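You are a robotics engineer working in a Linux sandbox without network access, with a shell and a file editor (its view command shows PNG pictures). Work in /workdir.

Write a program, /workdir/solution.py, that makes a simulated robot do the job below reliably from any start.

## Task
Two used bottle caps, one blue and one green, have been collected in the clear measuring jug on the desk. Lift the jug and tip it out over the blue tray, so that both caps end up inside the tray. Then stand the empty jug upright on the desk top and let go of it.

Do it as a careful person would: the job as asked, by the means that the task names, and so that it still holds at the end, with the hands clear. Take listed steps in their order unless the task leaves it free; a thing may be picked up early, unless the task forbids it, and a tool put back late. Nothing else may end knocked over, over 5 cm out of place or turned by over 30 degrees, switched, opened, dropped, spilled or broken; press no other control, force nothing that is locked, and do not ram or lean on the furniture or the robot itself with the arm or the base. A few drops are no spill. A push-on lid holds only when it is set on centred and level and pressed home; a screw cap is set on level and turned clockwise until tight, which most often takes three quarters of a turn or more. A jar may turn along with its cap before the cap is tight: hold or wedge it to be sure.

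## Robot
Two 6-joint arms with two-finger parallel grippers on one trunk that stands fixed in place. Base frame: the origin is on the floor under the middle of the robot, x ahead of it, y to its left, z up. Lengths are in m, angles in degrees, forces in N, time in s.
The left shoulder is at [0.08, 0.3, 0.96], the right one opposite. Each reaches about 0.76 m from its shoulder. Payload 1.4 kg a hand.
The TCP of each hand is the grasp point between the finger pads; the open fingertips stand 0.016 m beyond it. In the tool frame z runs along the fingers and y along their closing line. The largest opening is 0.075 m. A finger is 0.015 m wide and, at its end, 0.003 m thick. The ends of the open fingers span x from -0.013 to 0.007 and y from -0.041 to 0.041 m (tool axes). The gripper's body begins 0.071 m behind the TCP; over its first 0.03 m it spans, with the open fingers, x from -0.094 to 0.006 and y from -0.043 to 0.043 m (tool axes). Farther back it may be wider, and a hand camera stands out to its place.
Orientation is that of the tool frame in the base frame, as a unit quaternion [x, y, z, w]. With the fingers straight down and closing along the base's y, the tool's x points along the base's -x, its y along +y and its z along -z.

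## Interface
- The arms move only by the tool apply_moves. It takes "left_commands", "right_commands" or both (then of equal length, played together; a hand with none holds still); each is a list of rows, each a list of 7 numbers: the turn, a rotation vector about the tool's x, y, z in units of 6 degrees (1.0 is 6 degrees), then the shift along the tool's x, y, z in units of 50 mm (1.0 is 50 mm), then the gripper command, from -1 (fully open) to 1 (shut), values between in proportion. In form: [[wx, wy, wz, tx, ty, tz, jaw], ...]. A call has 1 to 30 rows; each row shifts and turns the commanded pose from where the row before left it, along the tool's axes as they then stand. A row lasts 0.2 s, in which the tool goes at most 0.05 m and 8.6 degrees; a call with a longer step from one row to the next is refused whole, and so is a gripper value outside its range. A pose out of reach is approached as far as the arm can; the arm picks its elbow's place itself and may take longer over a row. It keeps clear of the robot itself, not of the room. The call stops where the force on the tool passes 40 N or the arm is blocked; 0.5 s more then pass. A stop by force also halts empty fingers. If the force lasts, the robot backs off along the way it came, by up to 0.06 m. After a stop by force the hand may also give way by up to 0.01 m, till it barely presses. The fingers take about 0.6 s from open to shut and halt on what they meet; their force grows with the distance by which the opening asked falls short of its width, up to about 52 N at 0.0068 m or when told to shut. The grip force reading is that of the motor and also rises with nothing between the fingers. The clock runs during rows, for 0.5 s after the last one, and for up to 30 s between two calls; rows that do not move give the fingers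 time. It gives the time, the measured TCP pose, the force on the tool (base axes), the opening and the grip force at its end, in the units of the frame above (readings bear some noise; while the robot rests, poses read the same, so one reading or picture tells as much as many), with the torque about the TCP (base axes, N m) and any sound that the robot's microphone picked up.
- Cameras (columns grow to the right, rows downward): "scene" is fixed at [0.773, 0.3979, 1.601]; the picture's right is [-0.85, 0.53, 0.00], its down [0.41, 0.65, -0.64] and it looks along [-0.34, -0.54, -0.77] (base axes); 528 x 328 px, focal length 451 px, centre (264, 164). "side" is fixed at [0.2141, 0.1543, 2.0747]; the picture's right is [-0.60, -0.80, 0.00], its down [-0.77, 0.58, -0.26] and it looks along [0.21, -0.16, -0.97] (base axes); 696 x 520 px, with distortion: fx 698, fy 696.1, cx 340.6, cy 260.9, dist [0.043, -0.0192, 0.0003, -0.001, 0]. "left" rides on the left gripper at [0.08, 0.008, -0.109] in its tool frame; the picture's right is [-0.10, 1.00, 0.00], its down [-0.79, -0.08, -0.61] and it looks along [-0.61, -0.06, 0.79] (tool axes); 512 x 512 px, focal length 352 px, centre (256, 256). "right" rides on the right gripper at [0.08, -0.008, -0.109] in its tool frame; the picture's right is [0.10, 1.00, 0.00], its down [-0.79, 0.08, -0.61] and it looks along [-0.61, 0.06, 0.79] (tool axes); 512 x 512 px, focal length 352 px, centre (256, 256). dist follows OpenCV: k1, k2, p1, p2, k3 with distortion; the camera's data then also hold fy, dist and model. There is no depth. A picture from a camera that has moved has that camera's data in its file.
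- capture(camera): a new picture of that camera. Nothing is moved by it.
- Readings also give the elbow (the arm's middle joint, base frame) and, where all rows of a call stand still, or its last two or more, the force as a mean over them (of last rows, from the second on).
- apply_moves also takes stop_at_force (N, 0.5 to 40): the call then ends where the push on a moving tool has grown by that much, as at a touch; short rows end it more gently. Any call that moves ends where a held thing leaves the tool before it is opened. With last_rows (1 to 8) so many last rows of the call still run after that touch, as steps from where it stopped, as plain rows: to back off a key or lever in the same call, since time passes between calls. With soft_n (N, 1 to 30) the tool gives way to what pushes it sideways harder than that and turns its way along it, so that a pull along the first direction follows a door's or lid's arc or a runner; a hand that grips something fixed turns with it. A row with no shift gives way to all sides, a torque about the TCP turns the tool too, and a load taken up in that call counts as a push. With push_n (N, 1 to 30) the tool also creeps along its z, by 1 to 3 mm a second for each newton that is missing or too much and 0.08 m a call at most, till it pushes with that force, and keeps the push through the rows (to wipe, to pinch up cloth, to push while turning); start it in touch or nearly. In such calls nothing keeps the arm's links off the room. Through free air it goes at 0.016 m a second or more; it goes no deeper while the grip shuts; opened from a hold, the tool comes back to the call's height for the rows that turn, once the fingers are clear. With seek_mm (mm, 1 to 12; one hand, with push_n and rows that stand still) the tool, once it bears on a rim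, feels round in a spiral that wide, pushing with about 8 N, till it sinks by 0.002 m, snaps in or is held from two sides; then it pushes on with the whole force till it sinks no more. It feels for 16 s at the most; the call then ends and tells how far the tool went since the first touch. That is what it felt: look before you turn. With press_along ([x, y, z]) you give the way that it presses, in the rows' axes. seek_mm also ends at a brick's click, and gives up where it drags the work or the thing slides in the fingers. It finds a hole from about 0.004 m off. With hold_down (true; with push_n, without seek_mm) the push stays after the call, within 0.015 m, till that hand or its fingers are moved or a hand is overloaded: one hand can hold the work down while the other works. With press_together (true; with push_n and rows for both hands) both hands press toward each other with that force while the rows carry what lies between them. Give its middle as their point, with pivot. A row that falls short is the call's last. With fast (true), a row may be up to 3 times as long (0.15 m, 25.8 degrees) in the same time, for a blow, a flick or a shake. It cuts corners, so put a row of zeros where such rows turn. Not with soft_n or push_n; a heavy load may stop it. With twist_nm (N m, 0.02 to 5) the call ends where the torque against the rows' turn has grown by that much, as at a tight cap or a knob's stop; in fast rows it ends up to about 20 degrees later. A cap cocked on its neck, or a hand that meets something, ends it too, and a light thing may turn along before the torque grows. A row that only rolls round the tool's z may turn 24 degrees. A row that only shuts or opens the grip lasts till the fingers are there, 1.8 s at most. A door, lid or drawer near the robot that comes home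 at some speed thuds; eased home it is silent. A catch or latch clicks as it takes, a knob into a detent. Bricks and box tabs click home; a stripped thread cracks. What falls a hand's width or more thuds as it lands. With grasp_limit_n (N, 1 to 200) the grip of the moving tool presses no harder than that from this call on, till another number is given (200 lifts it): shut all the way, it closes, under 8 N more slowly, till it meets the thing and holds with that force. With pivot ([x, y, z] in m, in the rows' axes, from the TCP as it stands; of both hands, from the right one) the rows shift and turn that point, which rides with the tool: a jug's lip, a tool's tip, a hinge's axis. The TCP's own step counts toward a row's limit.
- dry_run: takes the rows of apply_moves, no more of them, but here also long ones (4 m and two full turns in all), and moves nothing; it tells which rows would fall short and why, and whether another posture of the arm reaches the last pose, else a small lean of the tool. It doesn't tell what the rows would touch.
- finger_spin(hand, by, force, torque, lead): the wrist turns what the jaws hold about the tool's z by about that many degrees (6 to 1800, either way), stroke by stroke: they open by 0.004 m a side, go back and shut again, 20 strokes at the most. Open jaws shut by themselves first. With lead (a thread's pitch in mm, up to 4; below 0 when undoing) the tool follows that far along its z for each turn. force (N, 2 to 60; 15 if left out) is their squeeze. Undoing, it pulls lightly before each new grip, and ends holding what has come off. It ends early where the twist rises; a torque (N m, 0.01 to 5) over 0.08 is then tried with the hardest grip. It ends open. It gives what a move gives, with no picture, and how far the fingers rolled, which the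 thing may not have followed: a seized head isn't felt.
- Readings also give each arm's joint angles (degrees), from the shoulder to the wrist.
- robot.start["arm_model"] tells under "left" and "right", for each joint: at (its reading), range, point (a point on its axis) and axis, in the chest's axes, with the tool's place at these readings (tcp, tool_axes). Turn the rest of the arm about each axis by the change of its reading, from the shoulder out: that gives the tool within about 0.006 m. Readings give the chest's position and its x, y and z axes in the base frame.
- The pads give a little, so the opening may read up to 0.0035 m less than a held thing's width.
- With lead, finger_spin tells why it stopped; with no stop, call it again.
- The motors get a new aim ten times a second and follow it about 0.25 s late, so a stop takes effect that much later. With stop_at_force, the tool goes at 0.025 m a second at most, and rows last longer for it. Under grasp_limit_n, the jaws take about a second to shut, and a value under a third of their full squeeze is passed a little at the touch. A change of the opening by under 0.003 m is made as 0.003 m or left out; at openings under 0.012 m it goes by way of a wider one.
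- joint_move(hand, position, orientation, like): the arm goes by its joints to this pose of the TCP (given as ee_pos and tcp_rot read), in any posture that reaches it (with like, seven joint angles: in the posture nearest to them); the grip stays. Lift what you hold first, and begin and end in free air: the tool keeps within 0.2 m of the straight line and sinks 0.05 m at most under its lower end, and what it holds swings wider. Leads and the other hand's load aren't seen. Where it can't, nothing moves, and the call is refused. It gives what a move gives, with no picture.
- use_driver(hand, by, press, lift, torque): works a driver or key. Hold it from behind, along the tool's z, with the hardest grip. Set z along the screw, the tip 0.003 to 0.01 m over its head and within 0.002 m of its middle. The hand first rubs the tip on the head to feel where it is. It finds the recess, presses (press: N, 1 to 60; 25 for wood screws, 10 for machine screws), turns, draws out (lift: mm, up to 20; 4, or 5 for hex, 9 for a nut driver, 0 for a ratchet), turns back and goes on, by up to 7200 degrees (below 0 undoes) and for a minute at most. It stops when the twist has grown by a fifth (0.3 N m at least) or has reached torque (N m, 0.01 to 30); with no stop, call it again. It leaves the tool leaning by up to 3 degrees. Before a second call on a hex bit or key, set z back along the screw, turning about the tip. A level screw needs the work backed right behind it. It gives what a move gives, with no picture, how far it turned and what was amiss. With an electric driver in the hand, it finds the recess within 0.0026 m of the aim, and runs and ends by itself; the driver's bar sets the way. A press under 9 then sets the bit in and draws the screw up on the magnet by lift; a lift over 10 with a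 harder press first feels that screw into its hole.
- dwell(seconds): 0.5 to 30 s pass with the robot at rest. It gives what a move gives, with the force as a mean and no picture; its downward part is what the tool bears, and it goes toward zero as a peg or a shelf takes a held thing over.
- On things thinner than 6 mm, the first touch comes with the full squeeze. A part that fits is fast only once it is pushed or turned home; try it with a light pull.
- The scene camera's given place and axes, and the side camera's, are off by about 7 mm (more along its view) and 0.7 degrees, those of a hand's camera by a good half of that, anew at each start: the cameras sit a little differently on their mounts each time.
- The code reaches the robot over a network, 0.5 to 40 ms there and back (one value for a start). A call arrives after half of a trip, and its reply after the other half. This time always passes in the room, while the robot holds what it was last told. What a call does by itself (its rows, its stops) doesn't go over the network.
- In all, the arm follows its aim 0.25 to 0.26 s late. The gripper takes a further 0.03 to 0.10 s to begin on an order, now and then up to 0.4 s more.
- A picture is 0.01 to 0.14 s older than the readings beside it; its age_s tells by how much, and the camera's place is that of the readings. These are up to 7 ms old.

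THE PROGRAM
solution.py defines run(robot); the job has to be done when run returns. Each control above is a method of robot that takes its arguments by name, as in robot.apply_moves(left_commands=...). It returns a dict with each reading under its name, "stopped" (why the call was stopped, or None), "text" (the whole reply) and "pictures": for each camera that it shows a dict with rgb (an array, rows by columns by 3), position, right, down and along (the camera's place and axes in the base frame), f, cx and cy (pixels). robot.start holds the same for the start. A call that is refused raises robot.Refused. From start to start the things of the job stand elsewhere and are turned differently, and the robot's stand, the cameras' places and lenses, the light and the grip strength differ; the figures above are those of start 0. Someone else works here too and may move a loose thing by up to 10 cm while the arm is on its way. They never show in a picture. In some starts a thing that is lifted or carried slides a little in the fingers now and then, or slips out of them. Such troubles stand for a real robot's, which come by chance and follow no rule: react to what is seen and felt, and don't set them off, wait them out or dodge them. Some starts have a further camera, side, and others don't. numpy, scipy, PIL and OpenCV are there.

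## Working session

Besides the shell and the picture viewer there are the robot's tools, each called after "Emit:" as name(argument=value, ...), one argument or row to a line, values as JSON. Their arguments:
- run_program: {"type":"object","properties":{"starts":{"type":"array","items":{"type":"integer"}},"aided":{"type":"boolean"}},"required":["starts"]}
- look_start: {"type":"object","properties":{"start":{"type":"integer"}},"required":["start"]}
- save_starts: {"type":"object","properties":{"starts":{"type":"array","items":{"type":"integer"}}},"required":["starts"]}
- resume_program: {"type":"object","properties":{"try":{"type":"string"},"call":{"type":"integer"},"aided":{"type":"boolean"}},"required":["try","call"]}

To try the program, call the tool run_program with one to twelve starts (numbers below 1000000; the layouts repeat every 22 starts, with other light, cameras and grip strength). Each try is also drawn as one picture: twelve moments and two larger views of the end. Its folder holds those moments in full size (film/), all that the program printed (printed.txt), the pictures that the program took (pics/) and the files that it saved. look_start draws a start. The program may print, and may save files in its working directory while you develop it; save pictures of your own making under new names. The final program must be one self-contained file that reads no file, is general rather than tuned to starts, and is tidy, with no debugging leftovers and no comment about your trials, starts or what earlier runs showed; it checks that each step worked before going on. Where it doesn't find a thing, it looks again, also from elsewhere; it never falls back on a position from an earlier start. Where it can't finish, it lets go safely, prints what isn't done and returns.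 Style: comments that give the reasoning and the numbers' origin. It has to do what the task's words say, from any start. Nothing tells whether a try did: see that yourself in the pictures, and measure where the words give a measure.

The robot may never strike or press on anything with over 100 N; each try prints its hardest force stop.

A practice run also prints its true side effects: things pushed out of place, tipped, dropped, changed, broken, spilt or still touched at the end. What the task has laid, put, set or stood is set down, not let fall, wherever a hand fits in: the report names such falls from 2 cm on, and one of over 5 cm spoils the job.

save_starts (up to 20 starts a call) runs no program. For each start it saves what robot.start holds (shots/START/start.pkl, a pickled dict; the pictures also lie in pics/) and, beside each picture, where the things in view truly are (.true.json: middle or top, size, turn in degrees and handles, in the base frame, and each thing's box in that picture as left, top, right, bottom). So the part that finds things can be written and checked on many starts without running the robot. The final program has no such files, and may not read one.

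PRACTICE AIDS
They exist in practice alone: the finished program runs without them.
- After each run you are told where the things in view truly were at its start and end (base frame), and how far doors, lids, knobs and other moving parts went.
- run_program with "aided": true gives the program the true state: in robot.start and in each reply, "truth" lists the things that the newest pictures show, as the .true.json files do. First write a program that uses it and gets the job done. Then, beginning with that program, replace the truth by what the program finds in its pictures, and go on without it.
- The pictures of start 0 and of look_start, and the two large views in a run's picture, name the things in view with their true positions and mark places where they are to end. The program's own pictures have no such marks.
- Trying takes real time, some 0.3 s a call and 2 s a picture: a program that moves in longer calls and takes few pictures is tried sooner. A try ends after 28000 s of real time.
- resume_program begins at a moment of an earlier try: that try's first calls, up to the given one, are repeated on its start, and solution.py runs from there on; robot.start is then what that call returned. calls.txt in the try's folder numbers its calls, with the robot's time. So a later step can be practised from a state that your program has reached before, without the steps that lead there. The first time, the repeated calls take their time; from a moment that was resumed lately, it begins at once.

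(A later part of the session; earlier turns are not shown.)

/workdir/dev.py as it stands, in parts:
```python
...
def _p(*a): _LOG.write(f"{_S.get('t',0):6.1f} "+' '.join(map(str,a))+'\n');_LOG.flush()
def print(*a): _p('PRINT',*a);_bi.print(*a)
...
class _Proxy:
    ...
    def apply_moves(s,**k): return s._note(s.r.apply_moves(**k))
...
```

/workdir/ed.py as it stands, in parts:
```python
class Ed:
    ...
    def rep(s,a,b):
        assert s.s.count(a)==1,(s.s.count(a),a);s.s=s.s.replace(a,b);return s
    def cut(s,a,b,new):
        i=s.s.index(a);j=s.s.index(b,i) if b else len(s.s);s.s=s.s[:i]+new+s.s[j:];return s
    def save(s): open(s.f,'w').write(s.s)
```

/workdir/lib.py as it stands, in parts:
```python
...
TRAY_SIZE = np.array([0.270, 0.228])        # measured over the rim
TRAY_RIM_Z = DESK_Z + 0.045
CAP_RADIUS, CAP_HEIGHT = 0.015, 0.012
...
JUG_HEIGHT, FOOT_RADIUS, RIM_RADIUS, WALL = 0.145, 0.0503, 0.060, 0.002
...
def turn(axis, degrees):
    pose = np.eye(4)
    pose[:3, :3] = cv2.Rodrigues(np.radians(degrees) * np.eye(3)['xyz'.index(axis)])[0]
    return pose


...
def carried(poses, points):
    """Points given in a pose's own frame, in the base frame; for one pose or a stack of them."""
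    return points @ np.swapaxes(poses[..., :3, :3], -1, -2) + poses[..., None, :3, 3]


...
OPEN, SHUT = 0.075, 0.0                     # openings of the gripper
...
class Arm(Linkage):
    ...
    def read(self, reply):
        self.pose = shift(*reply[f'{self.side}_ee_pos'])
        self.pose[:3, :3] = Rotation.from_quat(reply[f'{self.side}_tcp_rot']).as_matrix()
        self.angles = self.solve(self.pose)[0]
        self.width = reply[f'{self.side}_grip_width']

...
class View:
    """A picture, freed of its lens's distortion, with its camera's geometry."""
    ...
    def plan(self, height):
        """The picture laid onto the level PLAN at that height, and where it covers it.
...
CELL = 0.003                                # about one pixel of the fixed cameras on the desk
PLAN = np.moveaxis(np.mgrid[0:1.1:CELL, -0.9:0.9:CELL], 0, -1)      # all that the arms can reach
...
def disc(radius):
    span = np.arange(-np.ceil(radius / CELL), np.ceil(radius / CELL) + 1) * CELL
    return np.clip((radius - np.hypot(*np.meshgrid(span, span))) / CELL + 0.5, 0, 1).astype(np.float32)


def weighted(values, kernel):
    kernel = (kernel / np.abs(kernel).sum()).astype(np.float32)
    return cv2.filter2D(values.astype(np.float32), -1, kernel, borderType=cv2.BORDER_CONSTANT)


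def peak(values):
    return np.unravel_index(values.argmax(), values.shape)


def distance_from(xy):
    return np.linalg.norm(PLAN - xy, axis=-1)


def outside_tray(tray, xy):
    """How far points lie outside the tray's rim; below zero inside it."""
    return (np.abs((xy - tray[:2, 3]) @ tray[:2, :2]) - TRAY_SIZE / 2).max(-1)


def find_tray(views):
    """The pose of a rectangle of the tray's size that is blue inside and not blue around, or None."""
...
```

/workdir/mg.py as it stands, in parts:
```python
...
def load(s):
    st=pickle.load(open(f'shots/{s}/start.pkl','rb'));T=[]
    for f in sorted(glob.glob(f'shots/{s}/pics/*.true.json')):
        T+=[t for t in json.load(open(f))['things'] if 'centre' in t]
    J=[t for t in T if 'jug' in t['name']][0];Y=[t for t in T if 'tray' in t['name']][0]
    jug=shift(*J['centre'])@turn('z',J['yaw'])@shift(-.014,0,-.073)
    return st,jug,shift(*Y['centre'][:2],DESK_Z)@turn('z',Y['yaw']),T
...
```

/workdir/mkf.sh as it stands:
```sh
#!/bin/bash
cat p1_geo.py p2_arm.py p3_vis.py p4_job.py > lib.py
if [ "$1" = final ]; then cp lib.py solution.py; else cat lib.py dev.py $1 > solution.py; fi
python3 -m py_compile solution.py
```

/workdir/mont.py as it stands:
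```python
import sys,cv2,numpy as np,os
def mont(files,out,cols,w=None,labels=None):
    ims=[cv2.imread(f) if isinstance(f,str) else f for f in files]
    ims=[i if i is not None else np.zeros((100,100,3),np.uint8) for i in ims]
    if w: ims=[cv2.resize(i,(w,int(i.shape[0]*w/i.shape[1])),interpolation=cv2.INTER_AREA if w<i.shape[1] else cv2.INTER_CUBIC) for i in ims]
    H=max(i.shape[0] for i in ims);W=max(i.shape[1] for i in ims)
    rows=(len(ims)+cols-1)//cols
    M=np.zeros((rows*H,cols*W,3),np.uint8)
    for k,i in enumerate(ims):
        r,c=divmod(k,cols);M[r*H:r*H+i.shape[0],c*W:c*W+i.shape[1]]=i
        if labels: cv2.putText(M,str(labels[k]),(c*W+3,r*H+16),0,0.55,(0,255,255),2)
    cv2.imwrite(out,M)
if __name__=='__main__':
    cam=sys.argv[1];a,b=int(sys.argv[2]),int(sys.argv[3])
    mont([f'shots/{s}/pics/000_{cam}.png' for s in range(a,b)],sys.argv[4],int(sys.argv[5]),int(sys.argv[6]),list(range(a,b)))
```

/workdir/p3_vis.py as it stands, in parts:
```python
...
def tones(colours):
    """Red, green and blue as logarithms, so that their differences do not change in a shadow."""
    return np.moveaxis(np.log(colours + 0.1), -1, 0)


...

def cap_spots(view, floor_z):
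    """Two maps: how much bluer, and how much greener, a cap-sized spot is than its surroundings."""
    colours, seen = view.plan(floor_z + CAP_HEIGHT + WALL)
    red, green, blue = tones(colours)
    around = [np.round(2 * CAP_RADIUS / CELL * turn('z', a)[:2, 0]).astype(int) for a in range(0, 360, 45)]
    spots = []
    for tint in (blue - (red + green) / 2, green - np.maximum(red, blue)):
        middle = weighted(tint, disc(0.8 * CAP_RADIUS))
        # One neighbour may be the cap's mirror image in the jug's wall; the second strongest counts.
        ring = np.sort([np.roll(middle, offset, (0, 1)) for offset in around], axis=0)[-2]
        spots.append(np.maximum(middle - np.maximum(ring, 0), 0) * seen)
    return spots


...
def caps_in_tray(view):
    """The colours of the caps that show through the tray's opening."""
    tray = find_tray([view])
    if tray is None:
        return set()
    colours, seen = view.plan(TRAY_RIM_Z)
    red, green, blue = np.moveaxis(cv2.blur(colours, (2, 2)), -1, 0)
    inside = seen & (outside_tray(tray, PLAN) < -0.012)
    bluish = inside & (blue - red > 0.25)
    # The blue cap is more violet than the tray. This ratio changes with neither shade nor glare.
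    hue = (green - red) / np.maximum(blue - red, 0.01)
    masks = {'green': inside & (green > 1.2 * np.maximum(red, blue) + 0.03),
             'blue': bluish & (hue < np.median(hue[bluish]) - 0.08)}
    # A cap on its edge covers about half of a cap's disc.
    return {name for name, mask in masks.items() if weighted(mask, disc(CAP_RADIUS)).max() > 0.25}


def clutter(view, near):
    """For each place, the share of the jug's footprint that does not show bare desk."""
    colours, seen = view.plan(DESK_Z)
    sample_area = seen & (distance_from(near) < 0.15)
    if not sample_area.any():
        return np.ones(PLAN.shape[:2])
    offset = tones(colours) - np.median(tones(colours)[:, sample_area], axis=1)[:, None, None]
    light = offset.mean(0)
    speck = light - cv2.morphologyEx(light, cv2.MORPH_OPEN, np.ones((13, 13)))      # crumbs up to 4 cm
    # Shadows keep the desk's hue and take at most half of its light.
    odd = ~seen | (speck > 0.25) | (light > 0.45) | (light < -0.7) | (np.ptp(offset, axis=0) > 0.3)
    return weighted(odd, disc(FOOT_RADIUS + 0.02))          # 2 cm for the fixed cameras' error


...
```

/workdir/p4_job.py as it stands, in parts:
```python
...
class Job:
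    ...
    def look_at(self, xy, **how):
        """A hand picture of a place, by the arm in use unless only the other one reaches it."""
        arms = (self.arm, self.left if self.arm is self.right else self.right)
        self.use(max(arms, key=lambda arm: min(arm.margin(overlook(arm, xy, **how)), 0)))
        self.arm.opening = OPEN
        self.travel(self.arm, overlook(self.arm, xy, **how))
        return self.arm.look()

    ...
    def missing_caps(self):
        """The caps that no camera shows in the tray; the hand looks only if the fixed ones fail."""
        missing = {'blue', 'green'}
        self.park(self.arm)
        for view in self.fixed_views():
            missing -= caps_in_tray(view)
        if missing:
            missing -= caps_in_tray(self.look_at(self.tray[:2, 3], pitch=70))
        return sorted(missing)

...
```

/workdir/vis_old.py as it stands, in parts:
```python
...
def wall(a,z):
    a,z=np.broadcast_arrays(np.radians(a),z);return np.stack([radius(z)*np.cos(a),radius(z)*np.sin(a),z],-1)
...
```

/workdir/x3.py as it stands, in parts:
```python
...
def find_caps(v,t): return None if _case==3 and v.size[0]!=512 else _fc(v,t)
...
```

```bash
cd /workdir && cat dev.py x1.py x3.py cg.py sm.py lv.py ed.py
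```

```text
# ======== DEV ONLY
import pickle as _pk,traceback as _tb,builtins as _bi,sys as _sys
np.set_printoptions(precision=1,suppress=True,linewidth=200)
_LOG=open('trace.txt','w');_REC=[];_S={}
def _p(*a): _LOG.write(f"{_S.get('t',0):6.1f} "+' '.join(map(str,a))+'\n');_LOG.flush()
def print(*a): _p('PRINT',*a);_bi.print(*a)
def _who(n=2):
    f=_sys._getframe(n);o=[]
    while f and len(o)<3:
        if f.f_code.co_name[0] not in '_<': o.append(f.f_code.co_name)
        f=f.f_back
    return '<'.join(o)
def _T(T): return f"{T[:3,3]*1000} h{bearing(T[:3,0]):.0f} l{lean(T):.1f}"
class _Proxy:
    def __init__(s,r): s.r=r;s.start=r.start;s.Refused=r.Refused;s.n=0
    def _note(s,rep):
        s.n+=1;_S['t']=rep.get('t',_S.get('t',0));_S['n']=s.n
        h=[l for l in rep['text'].split('\n') if 'heard' in l]
        if h or rep.get('stopped'): _p('   !!',h,rep.get('stopped'))
        if 'truth' in rep: _S['truth']=rep['truth']
        sd=_S['job'].arm.side if 'job' in _S and hasattr(_S['job'],'arm') else 'right'
        if sd+'_gripper_force' in rep: _S['F']=rep[sd+'_gripper_force']
        return rep
    def apply_moves(s,**k): return s._note(s.r.apply_moves(**k))
    def dwell(s,**k): return s._note(s.r.dwell(**k))
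    def capture(s,camera):
        rep=s._note(s.r.capture(camera=camera));j=_S['job']
        _REC.append(dict(n=s.n,t=_S['t'],who=_who(),cam=camera,pic=rep['pictures'][camera],truth=rep.get('truth'),pose=j.arm.pose,w=j.arm.width,jug=j.jug,grip=j.grip,tray=j.tray))
        if 'truth' in rep: _p('   truth',camera,[(t['name'][-4:],t['centre'],t['yaw'],t['tilt']) for t in rep['truth'] if any(k in t['name'] for k in('jug','tray','cap'))])
        return rep
_move=Arm.move
def _mv(s,*g,**k):
    try: _move(s,*g,**k)
    finally: _p(f"#{_S.get('n')} move",_who(),s.side[0],g[-1][:3,3]*1000,'err',(s.pose-g[-1])[:3,3]*1000,between(g[-1],s.pose)[0],'sag',s.sag,f'm{s.margin(g[-1]):.0f} w{s.width*1000:.1f} F{_S.get("F")}')
Arm.move=_mv
_track=track
def track(v,g,m,d,maps=None):
    q,T=_track(v,g,m,d,maps)
    if 'find_held' in _who(): return q,T
    a=_S['job'].arm;G=np.linalg.inv(T)@a.pose
    if maps is None: _REC[-1].update(fit=T,guess=g,pos=v.position.copy(),q=q)
    _p('   track',_who(),f'q{q:.2f}',_T(T),'d',between(g,T)[0],(carried(T,BAR_MIDDLE)-carried(g,BAR_MIDDLE))[0]*1000,'TCP',G[:3,3]*1000,f'yaw{bearing(G[:3,2]):.0f} pit{-np.degrees(np.arcsin(G[2,2])):.0f} roll{np.degrees(np.arctan2(G[2,1],-G[2,0])):.0f} w{a.width*1000:.1f}',MOUNT_OFFSETS[a.mount_votes.argmax()]*1000 if a.opening==OPEN else '')
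    return q,T
_fh=find_held
def find_held(v,tool,g,g0):
    q,T=_fh(v,tool,g,g0);G=np.linalg.inv(T)@tool;_REC[-1].update(fit=T,pos=v.position.copy(),q=q)
    _p('   track',_who(),f'q{q:.2f}',_T(T),'TCP',G[:3,3]*1000,f'yaw{bearing(G[:3,2]):.0f} pit{-np.degrees(np.arcsin(G[2,2])):.0f} roll{np.degrees(np.arctan2(G[2,1],-G[2,0])):.0f} w{_S["job"].arm.width*1000:.1f}')
    return q,T
def _wrap(name):
    f=globals()[name]
    def g(*a,**k):
        r=f(*a,**k);_p('   '+name,_T(r) if getattr(r,'shape',0)==(4,4) else r*1000 if isinstance(r,np.ndarray) else r);return r
    globals()[name]=g
for _n in('find_tray','find_caps','holds_a_cap','caps_in_tray','plan_pour'): _wrap(_n)
_init=Job.__init__
def _ini(s,r): _S['job']=s;_init(s,r)
Job.__init__=_ini
_run=run
def run(robot):
    try: _run(_Proxy(robot))
    except Exception: _p(_tb.format_exc());raise
    finally: _pk.dump(_REC,open('log.pkl','wb'))

# ---- practice only: loosen the grip once, to test the reaction
import os as _os
_case=int(_os.getcwd().split('start')[1].split('_')[0])%4
def _loosen(s,w=.021,n=5):
    a=s.arm;_S['done']=1
    for lim,k in((w,n),(0,4)):
        a.read(s.robot.apply_moves(**{a.side+'_commands':[[0,0,0,0,0,0,1-2*lim/OPEN]]*k}))
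    _p('LOOSEN',w,a.width,_S['F'])
_sg=Job.see_grip;_ca=Job.carry
def _see(s):
    _S['k']=_S.get('k',-1)+1
    if _S['k']==(-1,-1,4,2)[_case]: _loosen(s)
    return _sg(s)
def _carry(s,*j,**k):
    w=_sys._getframe(1).f_code.co_name
    if len(j)==5 and 'done' not in _S and (_case,w) in((0,'take'),(1,'set_down')):
        n=2+_case;_ca(s,*j[:n],**k);_loosen(s);j=j[n:]
    _ca(s,*j,**k)
Job.see_grip=_see;Job.carry=_carry

# ---- practice only: no side camera, and wrong first estimates that stand for a moved thing
import os as _os
_case=int(_os.getcwd().split('start')[1].split('_')[0])%4
def _fixed(s): return [View(s.robot.capture(camera='scene')['pictures']['scene'])]
Job.fixed_views=_fixed
_sv=Job.survey;_fc=find_caps
def find_caps(v,t): return None if _case==3 and v.size[0]!=512 else _fc(v,t)
def _survey(s):
    r=_sv(s)
    if 'done' not in _S:
        _S['done']=1
        if _case==0: s.jug=shift(.08,-.05)@s.jug
        if _case==1: s.jug=shift(-.012,.02)@s.jug
        if _case==2: s.tray=shift(-.03,.095)@s.tray
    return r
Job.survey=_survey
import pickle,glob,sys
from lib import *
def scores(view):
    tray=find_tray([view])
    if tray is None: return None
    colours,seen=view.plan(TRAY_RIM_Z)
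    red,green,blue=np.moveaxis(cv2.blur(colours,(2,2)),-1,0)
    inside=seen&(outside_tray(tray,PLAN)<-0.012)
    bluish=inside&(blue-red>0.25);hue=(green-red)/np.maximum(blue-red,0.01)
    ms=[inside&(green>1.2*np.maximum(red,blue)+0.03),inside&(green>np.maximum(1.1*red+.05,0.9*blue)),inside&(green>np.maximum(1.1*red+.05,0.75*blue)),bluish&(hue<np.median(hue[bluish])-0.08)]
    return [weighted(m,disc(CAP_RADIUS)).max() for m in ms]
pos=[];neg=[]
for d in sorted(glob.glob('runs/02[679]*')):
    R=pickle.load(open(d+'/log.pkl','rb'))
    for e in R:
        if e['cam'] in('scene','side'):
            if 'missing_caps' in e['who']: s=scores(View(e['pic']));s and pos.append(s)
            elif e['t']<5: s=scores(View(e['pic']));s and neg.append(s)
pos,neg=np.array(pos),np.array(neg);np.set_printoptions(precision=2,suppress=True,linewidth=200)
print(len(pos),len(neg));print('pos lowest\n',np.sort(pos,0)[:10].T);print('neg highest\n',np.sort(neg,0)[-5:].T)
import sys,glob,re
for d in sorted(glob.glob(f'runs/{sys.argv[1]}*'),key=lambda d:(d[:8],int(d.split('start')[1].split('_')[0]))):
    L=open(d+'/trace.txt').read().split('\n')
    def q(k):
        v=[float(re.search(r' q(-?[\d.]+)',l).group(1)) for l in L if 'track '+k in l];return f'{min(v):.2f}'[1:] if v else '-'
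    g=[re.search(r'TCP \[(.*?)\] yaw(-?\d+).*roll(-?\d+) w([\d.]+)',l).groups() for l in L if 'track see_grip' in l]
    g=[(round(float(a.split()[0])),round(float(a.split()[1])),int(y),int(r),float(w)) for a,y,r,w in g];o=[]
    for k,x in enumerate(g):
        if k==0 or max(abs(a-b) for a,b in zip(x,last))>2: o.append(f'{k}:{x[0]},{x[1]}y{x[2]}r{x[3]}w{x[4]}');last=x
    print(d[5:],'F',q('follow'),'G',q('see_grip'),'B',q('back_out'),' '.join(o),[l[7:] for l in L if ('PRINT' in l and 'Done:' not in l) or ('!!' in l and 'None' not in l) or 'Error' in l] or '')
import sys,pickle,glob,cv2
from lib import *
from mont import mont
def show(d,t0,t1,cams,fit=True):
    ims=[];lab=[]
    for e in pickle.load(open(glob.glob(f'runs/{d}')[0]+'/log.pkl','rb')):
        if t0<=e['t']<=t1 and e['cam'] in cams:
            v=View(e['pic']);im=np.clip(v.rgb[...,::-1]*120/np.percentile(v.rgb.mean(2),70),0,255).astype(np.uint8).copy()
            if 'fit' in e and fit:
                v.position=e['pos']
                for u,w in np.clip(Sketch(v,None,e['fit']).pixels,-9,999): cv2.circle(im,(int(u),int(w)),1,(0,255,255),-1)
            ims.append(im);lab.append(f"{d[-3:]} {e['t']:.0f}s w{e['w']*1000:.1f} q{e.get('q',0):.2f}")
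    return ims,lab
if __name__=='__main__':
    ims,lab=show(sys.argv[1],float(sys.argv[2]),float(sys.argv[3]),sys.argv[4].split(','))
    mont(ims,'v/a.png',int(sys.argv[5]),int(sys.argv[6]),lab)
class Ed:
    def __init__(s,f): s.f=f;s.s=open(f).read()
    def rep(s,a,b):
        assert s.s.count(a)==1,(s.s.count(a),a);s.s=s.s.replace(a,b);return s
    def cut(s,a,b,new):
        i=s.s.index(a);j=s.s.index(b,i) if b else len(s.s);s.s=s.s[:i]+new+s.s[j:];return s
    def save(s): open(s.f,'w').write(s.s)
```

```bash
cd /workdir && cat > cg2.py <<'E'
import pickle,glob,sys
from lib import *
from mont import mont
def masks(view):
    tray=find_tray([view])
    if tray is None: return None
    colours,seen=view.plan(TRAY_RIM_Z)
    red,green,blue=np.moveaxis(cv2.blur(colours,(2,2)),-1,0)
    inside=seen&(outside_tray(tray,PLAN)<-0.012)
    bluish=inside&(blue-red>0.25);hue=(green-red)/np.maximum(blue-red,0.01)
    m=bluish&(hue<np.median(hue[bluish])-0.08)
    i,j=peak(-distance_from(tray[:2,3]))
    im=np.clip(colours[...,::-1]*150,0,255).astype(np.uint8)
    im2=im.copy();im2[m]=(0,0,255)
    c=np.s_[max(i-55,0):i+55,max(j-55,0):j+55]
    return weighted(m,disc(CAP_RADIUS)).max(),cv2.resize(np.hstack([im[c],im2[c]]),(440,220),interpolation=cv2.INTER_NEAREST)
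ims=[];lab=[]
for d in sorted(glob.glob('runs/02[679]*')):
    R=pickle.load(open(d+'/log.pkl','rb'))
    for e in R:
        if e['cam'] in('scene','side') and e['t']<5:
            r=masks(View(e['pic']))
            if r and r[0]>.2: ims.append(r[1]);lab.append(f"{d[5:]} {e['cam']} {r[0]:.2f}")
print(lab)
mont(ims,'v/a.png',3,440,lab)
E
./mkf.sh; python3 cg2.py
```

```text
['026_start69 scene 0.20', '026_start70 scene 0.35', '026_start72 scene 0.39', '026_start73 scene 0.59', '026_start76 scene 0.98', '026_start77 scene 0.95', '027_start70 scene 0.35', '027_start81 scene 0.20', '027_start83 scene 0.27', '027_start86 scene 0.27', '029_start46 side 0.36', '029_start47 scene 0.62']
```

View /workdir/v/a.png

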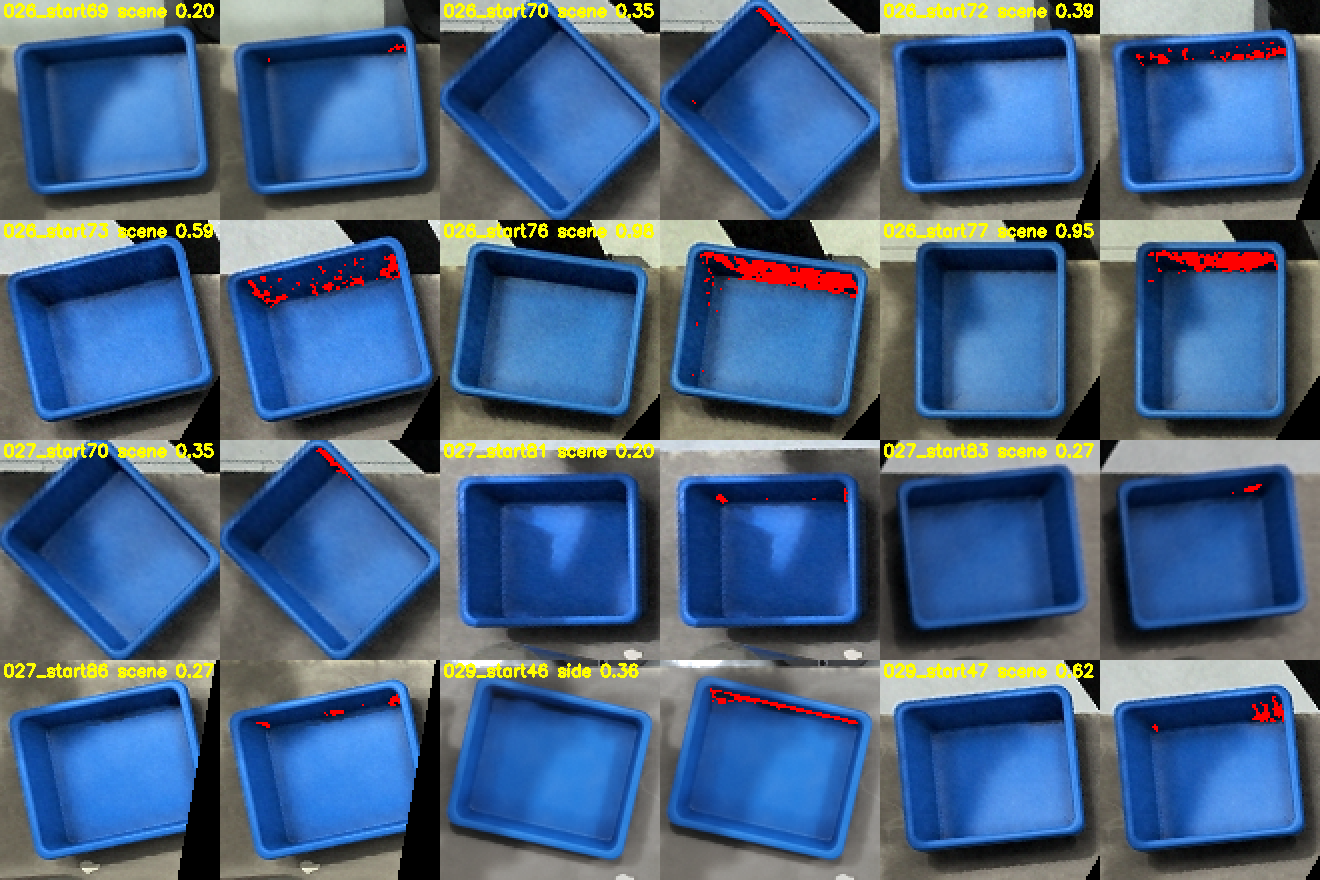

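```bash
cd /workdir && ls runs | grep -E "^029" ; python3 sm.py 029; cat > cg3.py <<'E'
import pickle,glob,sys
from lib import *
from mont import mont
data=[]
for d in sorted(glob.glob('runs/02[679]*')+glob.glob('runs/01[47]*')):
    try: R=pickle.load(open(d+'/log.pkl','rb'))
    except Exception: continue
    for e in R:
        pos='missing_caps' in e['who']
        if (pos or (e['cam'] in('scene','side') and e['t']<5)):
            view=View(e['pic']);tray=find_tray([view])
            if tray is None: continue
            colours,seen=view.plan(TRAY_RIM_Z)
            i,j=peak(-distance_from(tray[:2,3]));c=np.s_[max(i-65,0):i+65,max(j-65,0):j+65]
            data.append(dict(name=f"{d[5:8]}_{d.split('start')[1]} {e['cam']}",pos=pos,col=colours[c],ins=(seen&(outside_tray(tray,PLAN)<-0.012))[c]))
pickle.dump(data,open('v/caps.pkl','wb'))
P=[x for x in data if x['pos']];print(len(P),len(data))
ims=[cv2.resize(np.clip(x['col'][...,::-1]*150,0,255).astype(np.uint8),(200,200)) for x in P[-48:]]
mont(ims,'v/a.png',8,200,[x['name'] for x in P[-48:]])
E
python3 cg3.py
```

```text
029_start46
029_start47
029_start52
029_start46 F .58 G .62 B .46 0:74,-2y82r99w11.9 1:79,-4y75r103w12.2 3:77,-5y69r97w11.1 4:75,-5y67r94w10.5 
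029_start47 F .71 G .70 B .64 0:74,-4y78r96w10.8 2:74,-5y75r94w10.3 3:71,-8y69r90w9.4 
029_start52 F .49 G .62 B .58 0:76,-2y77r100w12.6 2:80,-1y76r99w12.2 3:76,-3y75r97w12.2 ['PRINT Not done: the green cap is not seen in the tray.']
104 206
```

View /workdir/v/a.png

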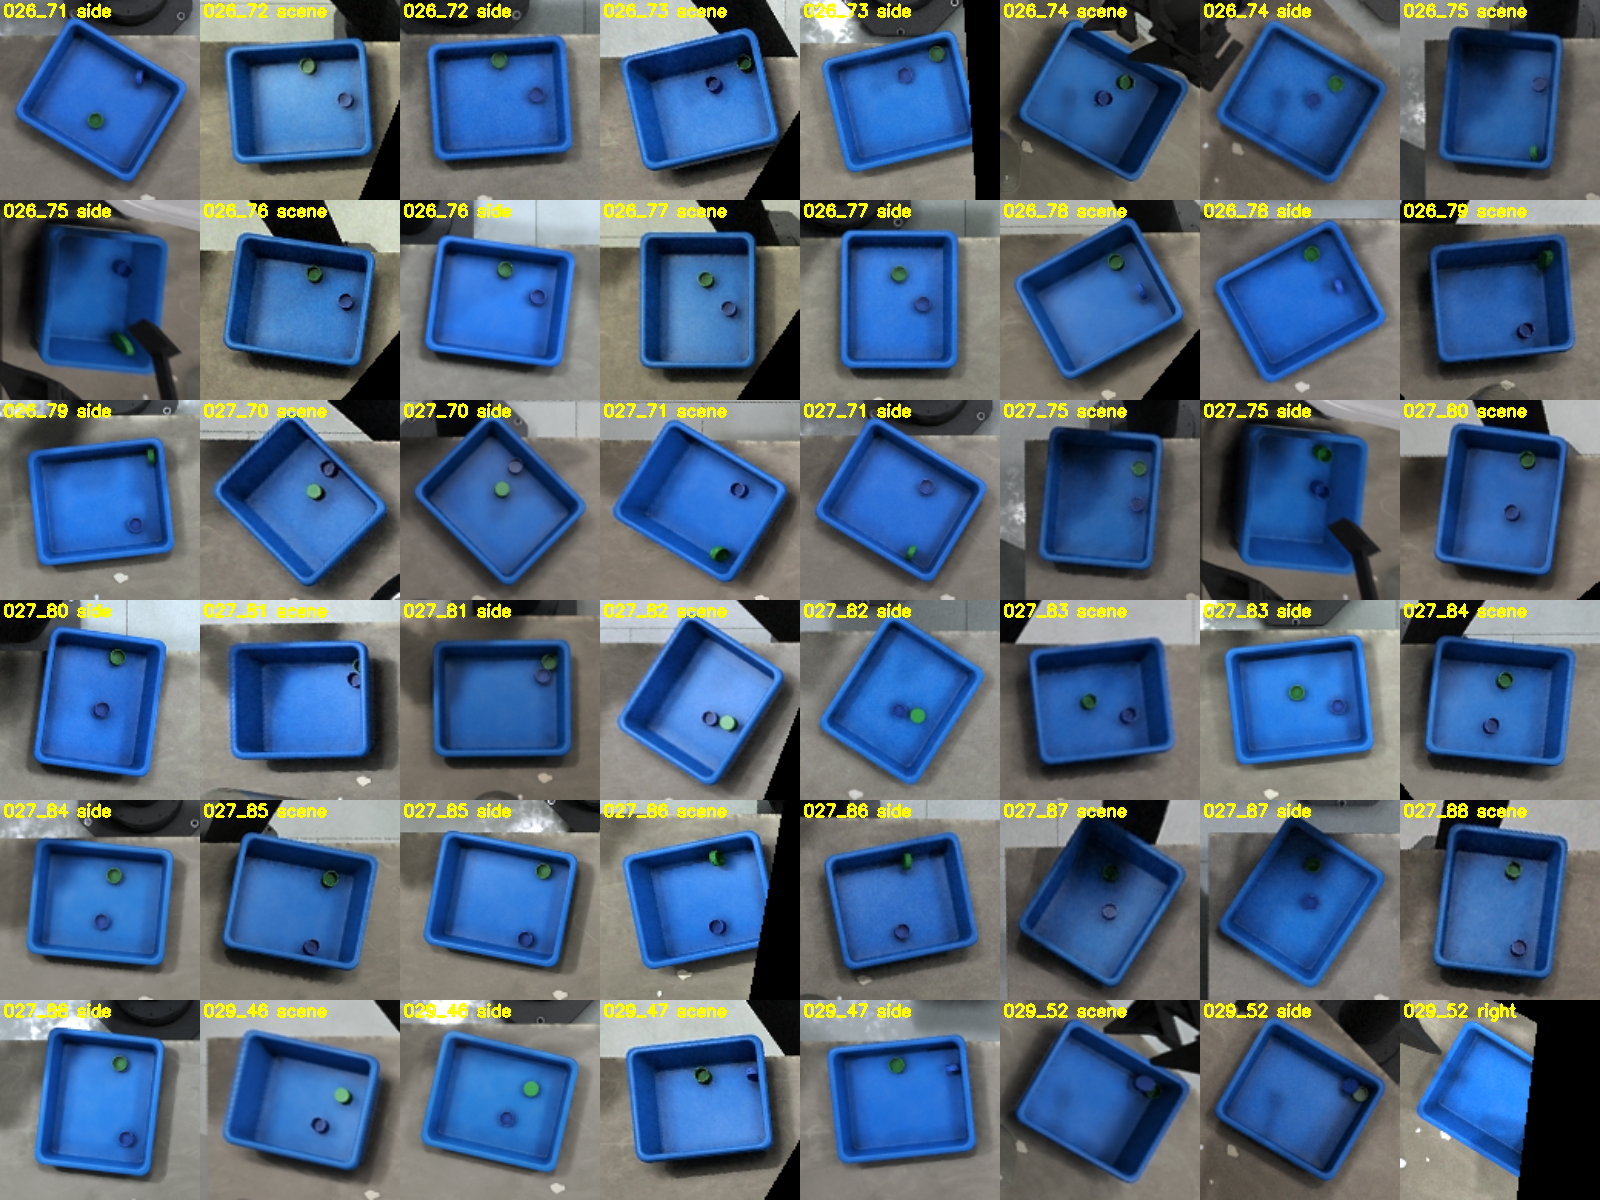

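```bash
cd /workdir && cat > cg4.py <<'E'
import pickle
from lib import *
D=pickle.load(open('v/caps.pkl','rb'))
def spot(tint,r=2,k=-2):
    around = [np.round(r * CAP_RADIUS / CELL * turn('z', a)[:2, 0]).astype(int) for a in range(0, 360, 45)]
    middle = weighted(tint, disc(0.8 * CAP_RADIUS))
    ring = np.sort([np.roll(middle, offset, (0, 1)) for offset in around], axis=0)[k]
    return np.maximum(middle - np.maximum(ring, 0), 0)
def sc(x):
    red,green,blue=np.moveaxis(cv2.blur(x['col'],(2,2)),-1,0);inside=x['ins']
    bluish=inside&(blue-red>0.25);hue=(green-red)/np.maximum(blue-red,0.01)
    v=np.clip(np.median(hue[bluish])-hue,0,.3)*bluish
    v2=np.clip(np.median(hue[bluish])-hue,-.3,.3)*bluish
    b2=inside&(blue-red>0.12);v3=np.clip(np.median(hue[bluish])-hue,0,.2)*b2
    def th(v,n):
        m=weighted(v,disc(.7*CAP_RADIUS))
        o=np.max([cv2.morphologyEx(m,cv2.MORPH_OPEN,(np.abs(np.mgrid[-n:n+1,-n:n+1].T@turn('z',a)[:2,0])<.6).astype(np.uint8)) for a in range(0,180,10)],0)
        return (m-o).max()
    g=inside&(green>np.maximum(1.1*red+.05,0.75*blue))
    return [spot(v).max(),spot(v,2,-1).max(),spot(v2).max(),spot(v3).max(),spot(v3,2,-1).max(),th(v,9),th(v3,9),weighted(g,disc(CAP_RADIUS)).max(),spot(g).max()]
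S=np.array([sc(x) for x in D]);P=np.array([x['pos'] for x in D]);N=np.array([x['name'] for x in D])
np.set_printoptions(precision=3,suppress=True,linewidth=200)
print('pos lowest\n',np.sort(S[P],0)[:14].T);print('neg highest\n',np.sort(S[~P],0)[-8:].T)
print(N[P][np.argsort(S[P][:,0])[:8]],N[~P][np.argsort(S[~P][:,0])[-5:]],N[P][np.argsort(S[P][:,7])[:8]])
E
python3 cg4.py
```

```text
pos lowest
 [[0.016 0.047 0.052 0.061 0.062 0.066 0.071 0.074 0.078 0.081 0.085 0.087 0.088 0.092]
 [0.009 0.046 0.046 0.047 0.054 0.055 0.056 0.057 0.061 0.066 0.071 0.083 0.083 0.085]
 [0.021 0.047 0.052 0.061 0.064 0.066 0.073 0.079 0.081 0.082 0.086 0.088 0.088 0.094]
 [0.016 0.047 0.052 0.061 0.067 0.077 0.078 0.079 0.082 0.085 0.087 0.088 0.091 0.094]
 [0.009 0.046 0.047 0.048 0.052 0.056 0.061 0.065 0.071 0.072 0.073 0.081 0.083 0.085]
 [0.009 0.05  0.052 0.053 0.06  0.063 0.064 0.064 0.069 0.074 0.076 0.08  0.088 0.089]
 [0.009 0.042 0.05  0.053 0.057 0.063 0.064 0.076 0.078 0.081 0.083 0.085 0.088 0.089]
 [0.    0.126 0.164 0.223 0.379 0.542 0.586 0.599 0.632 0.683 0.692 0.825 0.828 0.875]
 [0.    0.198 0.246 0.271 0.528 0.546 0.615 0.731 0.736 0.759 0.767 0.802 0.839 0.862]]
neg highest
 [[0.057 0.057 0.059 0.062 0.063 0.067 0.074 0.108]
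 [0.035 0.036 0.036 0.037 0.037 0.038 0.041 0.065]
 [0.059 0.06  0.06  0.064 0.064 0.067 0.075 0.11 ]
 [0.078 0.078 0.079 0.081 0.084 0.086 0.112 0.123]
 [0.056 0.056 0.057 0.058 0.059 0.068 0.068 0.07 ]
 [0.037 0.037 0.038 0.039 0.039 0.051 0.052 0.078]
 [0.066 0.067 0.068 0.069 0.069 0.078 0.085 0.085]
 [0.    0.    0.    0.    0.    0.    0.013 0.013]
 [0.    0.    0.    0.    0.    0.    0.02  0.02 ]]
['029_52 right' '026_78 side' '026_78 scene' '014_51 side' '026_68 scene' '029_47 side' '026_71 side' '014_46 side'] ['026_72 scene' '026_77 scene' '027_86 scene' '026_73 scene' '026_76 scene'] ['029_52 right' '017_65 scene' '017_65 side' '029_52 side' '027_81 scene' '026_75 scene' '027_71 side' '017_57 side']
```

```bash
cd /workdir && python3 - <<'E'
from ed import Ed
e=Ed('p3_vis.py')
e.cut('def cap_spots(','def find_caps(','''def spots_in(tint, ignore=0):
    """How much more of a tint a cap-sized spot has than its eight neighbours, but for the strongest few."""
    middle = weighted(tint, disc(0.8 * CAP_RADIUS))
    around = [np.round(2 * CAP_RADIUS / CELL * turn('z', a)[:2, 0]).astype(int) for a in range(0, 360, 45)]
    ring = np.sort([np.roll(middle, offset, (0, 1)) for offset in around], axis=0)[-1 - ignore]
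    return np.maximum(middle - np.maximum(ring, 0), 0)


def cap_spots(view, floor_z):
    """Two maps: how much bluer, and how much greener, a cap-sized spot is than its surroundings."""
    colours, seen = view.plan(floor_z + CAP_HEIGHT + WALL)
    red, green, blue = tones(colours)
    # One neighbour may be the cap's mirror image in the jug's wall.
    return [spots_in(tint, ignore=1) * seen for tint in (blue - (red + green) / 2, green - np.maximum(red, blue))]


''')
e.cut("    masks = {'green'","def clutter(",'''    violet = np.clip(np.median(hue[bluish]) - hue, 0, 0.3) * bluish
    greenish = inside & (green > np.maximum(1.1 * red + 0.05, 0.75 * blue))
    # A shaded wall of the tray scores up to 0.04 for violet, a cap on its edge from 0.05.
    shown = {'blue': spots_in(violet).max() > 0.045, 'green': spots_in(greenish).max() > 0.1}
    return {colour for colour in shown if shown[colour]}


''')
e.save()
e=Ed('p4_job.py')
e.rep('''        if missing:
            missing -= caps_in_tray(self.look_at(self.tray[:2, 3], pitch=70))
''','''        for quarter in ((1, 1), (1, -1), (-1, -1), (-1, 1)):
            if missing:
                xy = carried(self.tray, np.r_[TRAY_SIZE / 4 * quarter, 0])[0, :2]
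                missing -= caps_in_tray(self.look_at(xy, distance=0.28, pitch=70))
''')
e.save()
E
cat > x1.py <<'E'

# ---- practice only: loosen the grip once, to test the reaction
import os as _os
_case=int(_os.getcwd().split('start')[1].split('_')[0])%4
def _loosen(s,w=.021,n=5):
    a=s.arm;_S['done']=1
    for lim,k in((w,n),(0,4)):
        a.read(s.robot.apply_moves(**{a.side+'_commands':[[0,0,0,0,0,0,1-2*lim/OPEN]]*k}))
    _p('LOOSEN',w,a.width,_S['F'])
_sg=Job.see_grip;_ca=Job.carry
def _see(s):
    _S['k']=_S.get('k',-1)+1
    if _S['k']==(-1,-1,4,2)[_case]: _loosen(s)
    return _sg(s)
def _carry(s,*j,**k):
    w=_sys._getframe(1).f_code.co_name
    if len(j)==8 and 'done' not in _S and (_case,w) in((0,'take'),(1,'set_down')):
        n=3+_case;_ca(s,*j[:n],**k);_loosen(s);j=j[n:]
    _ca(s,*j,**k)
Job.see_grip=_see;Job.carry=_carry
E
./mkf.sh x3.py
```

```text
(no output)
```

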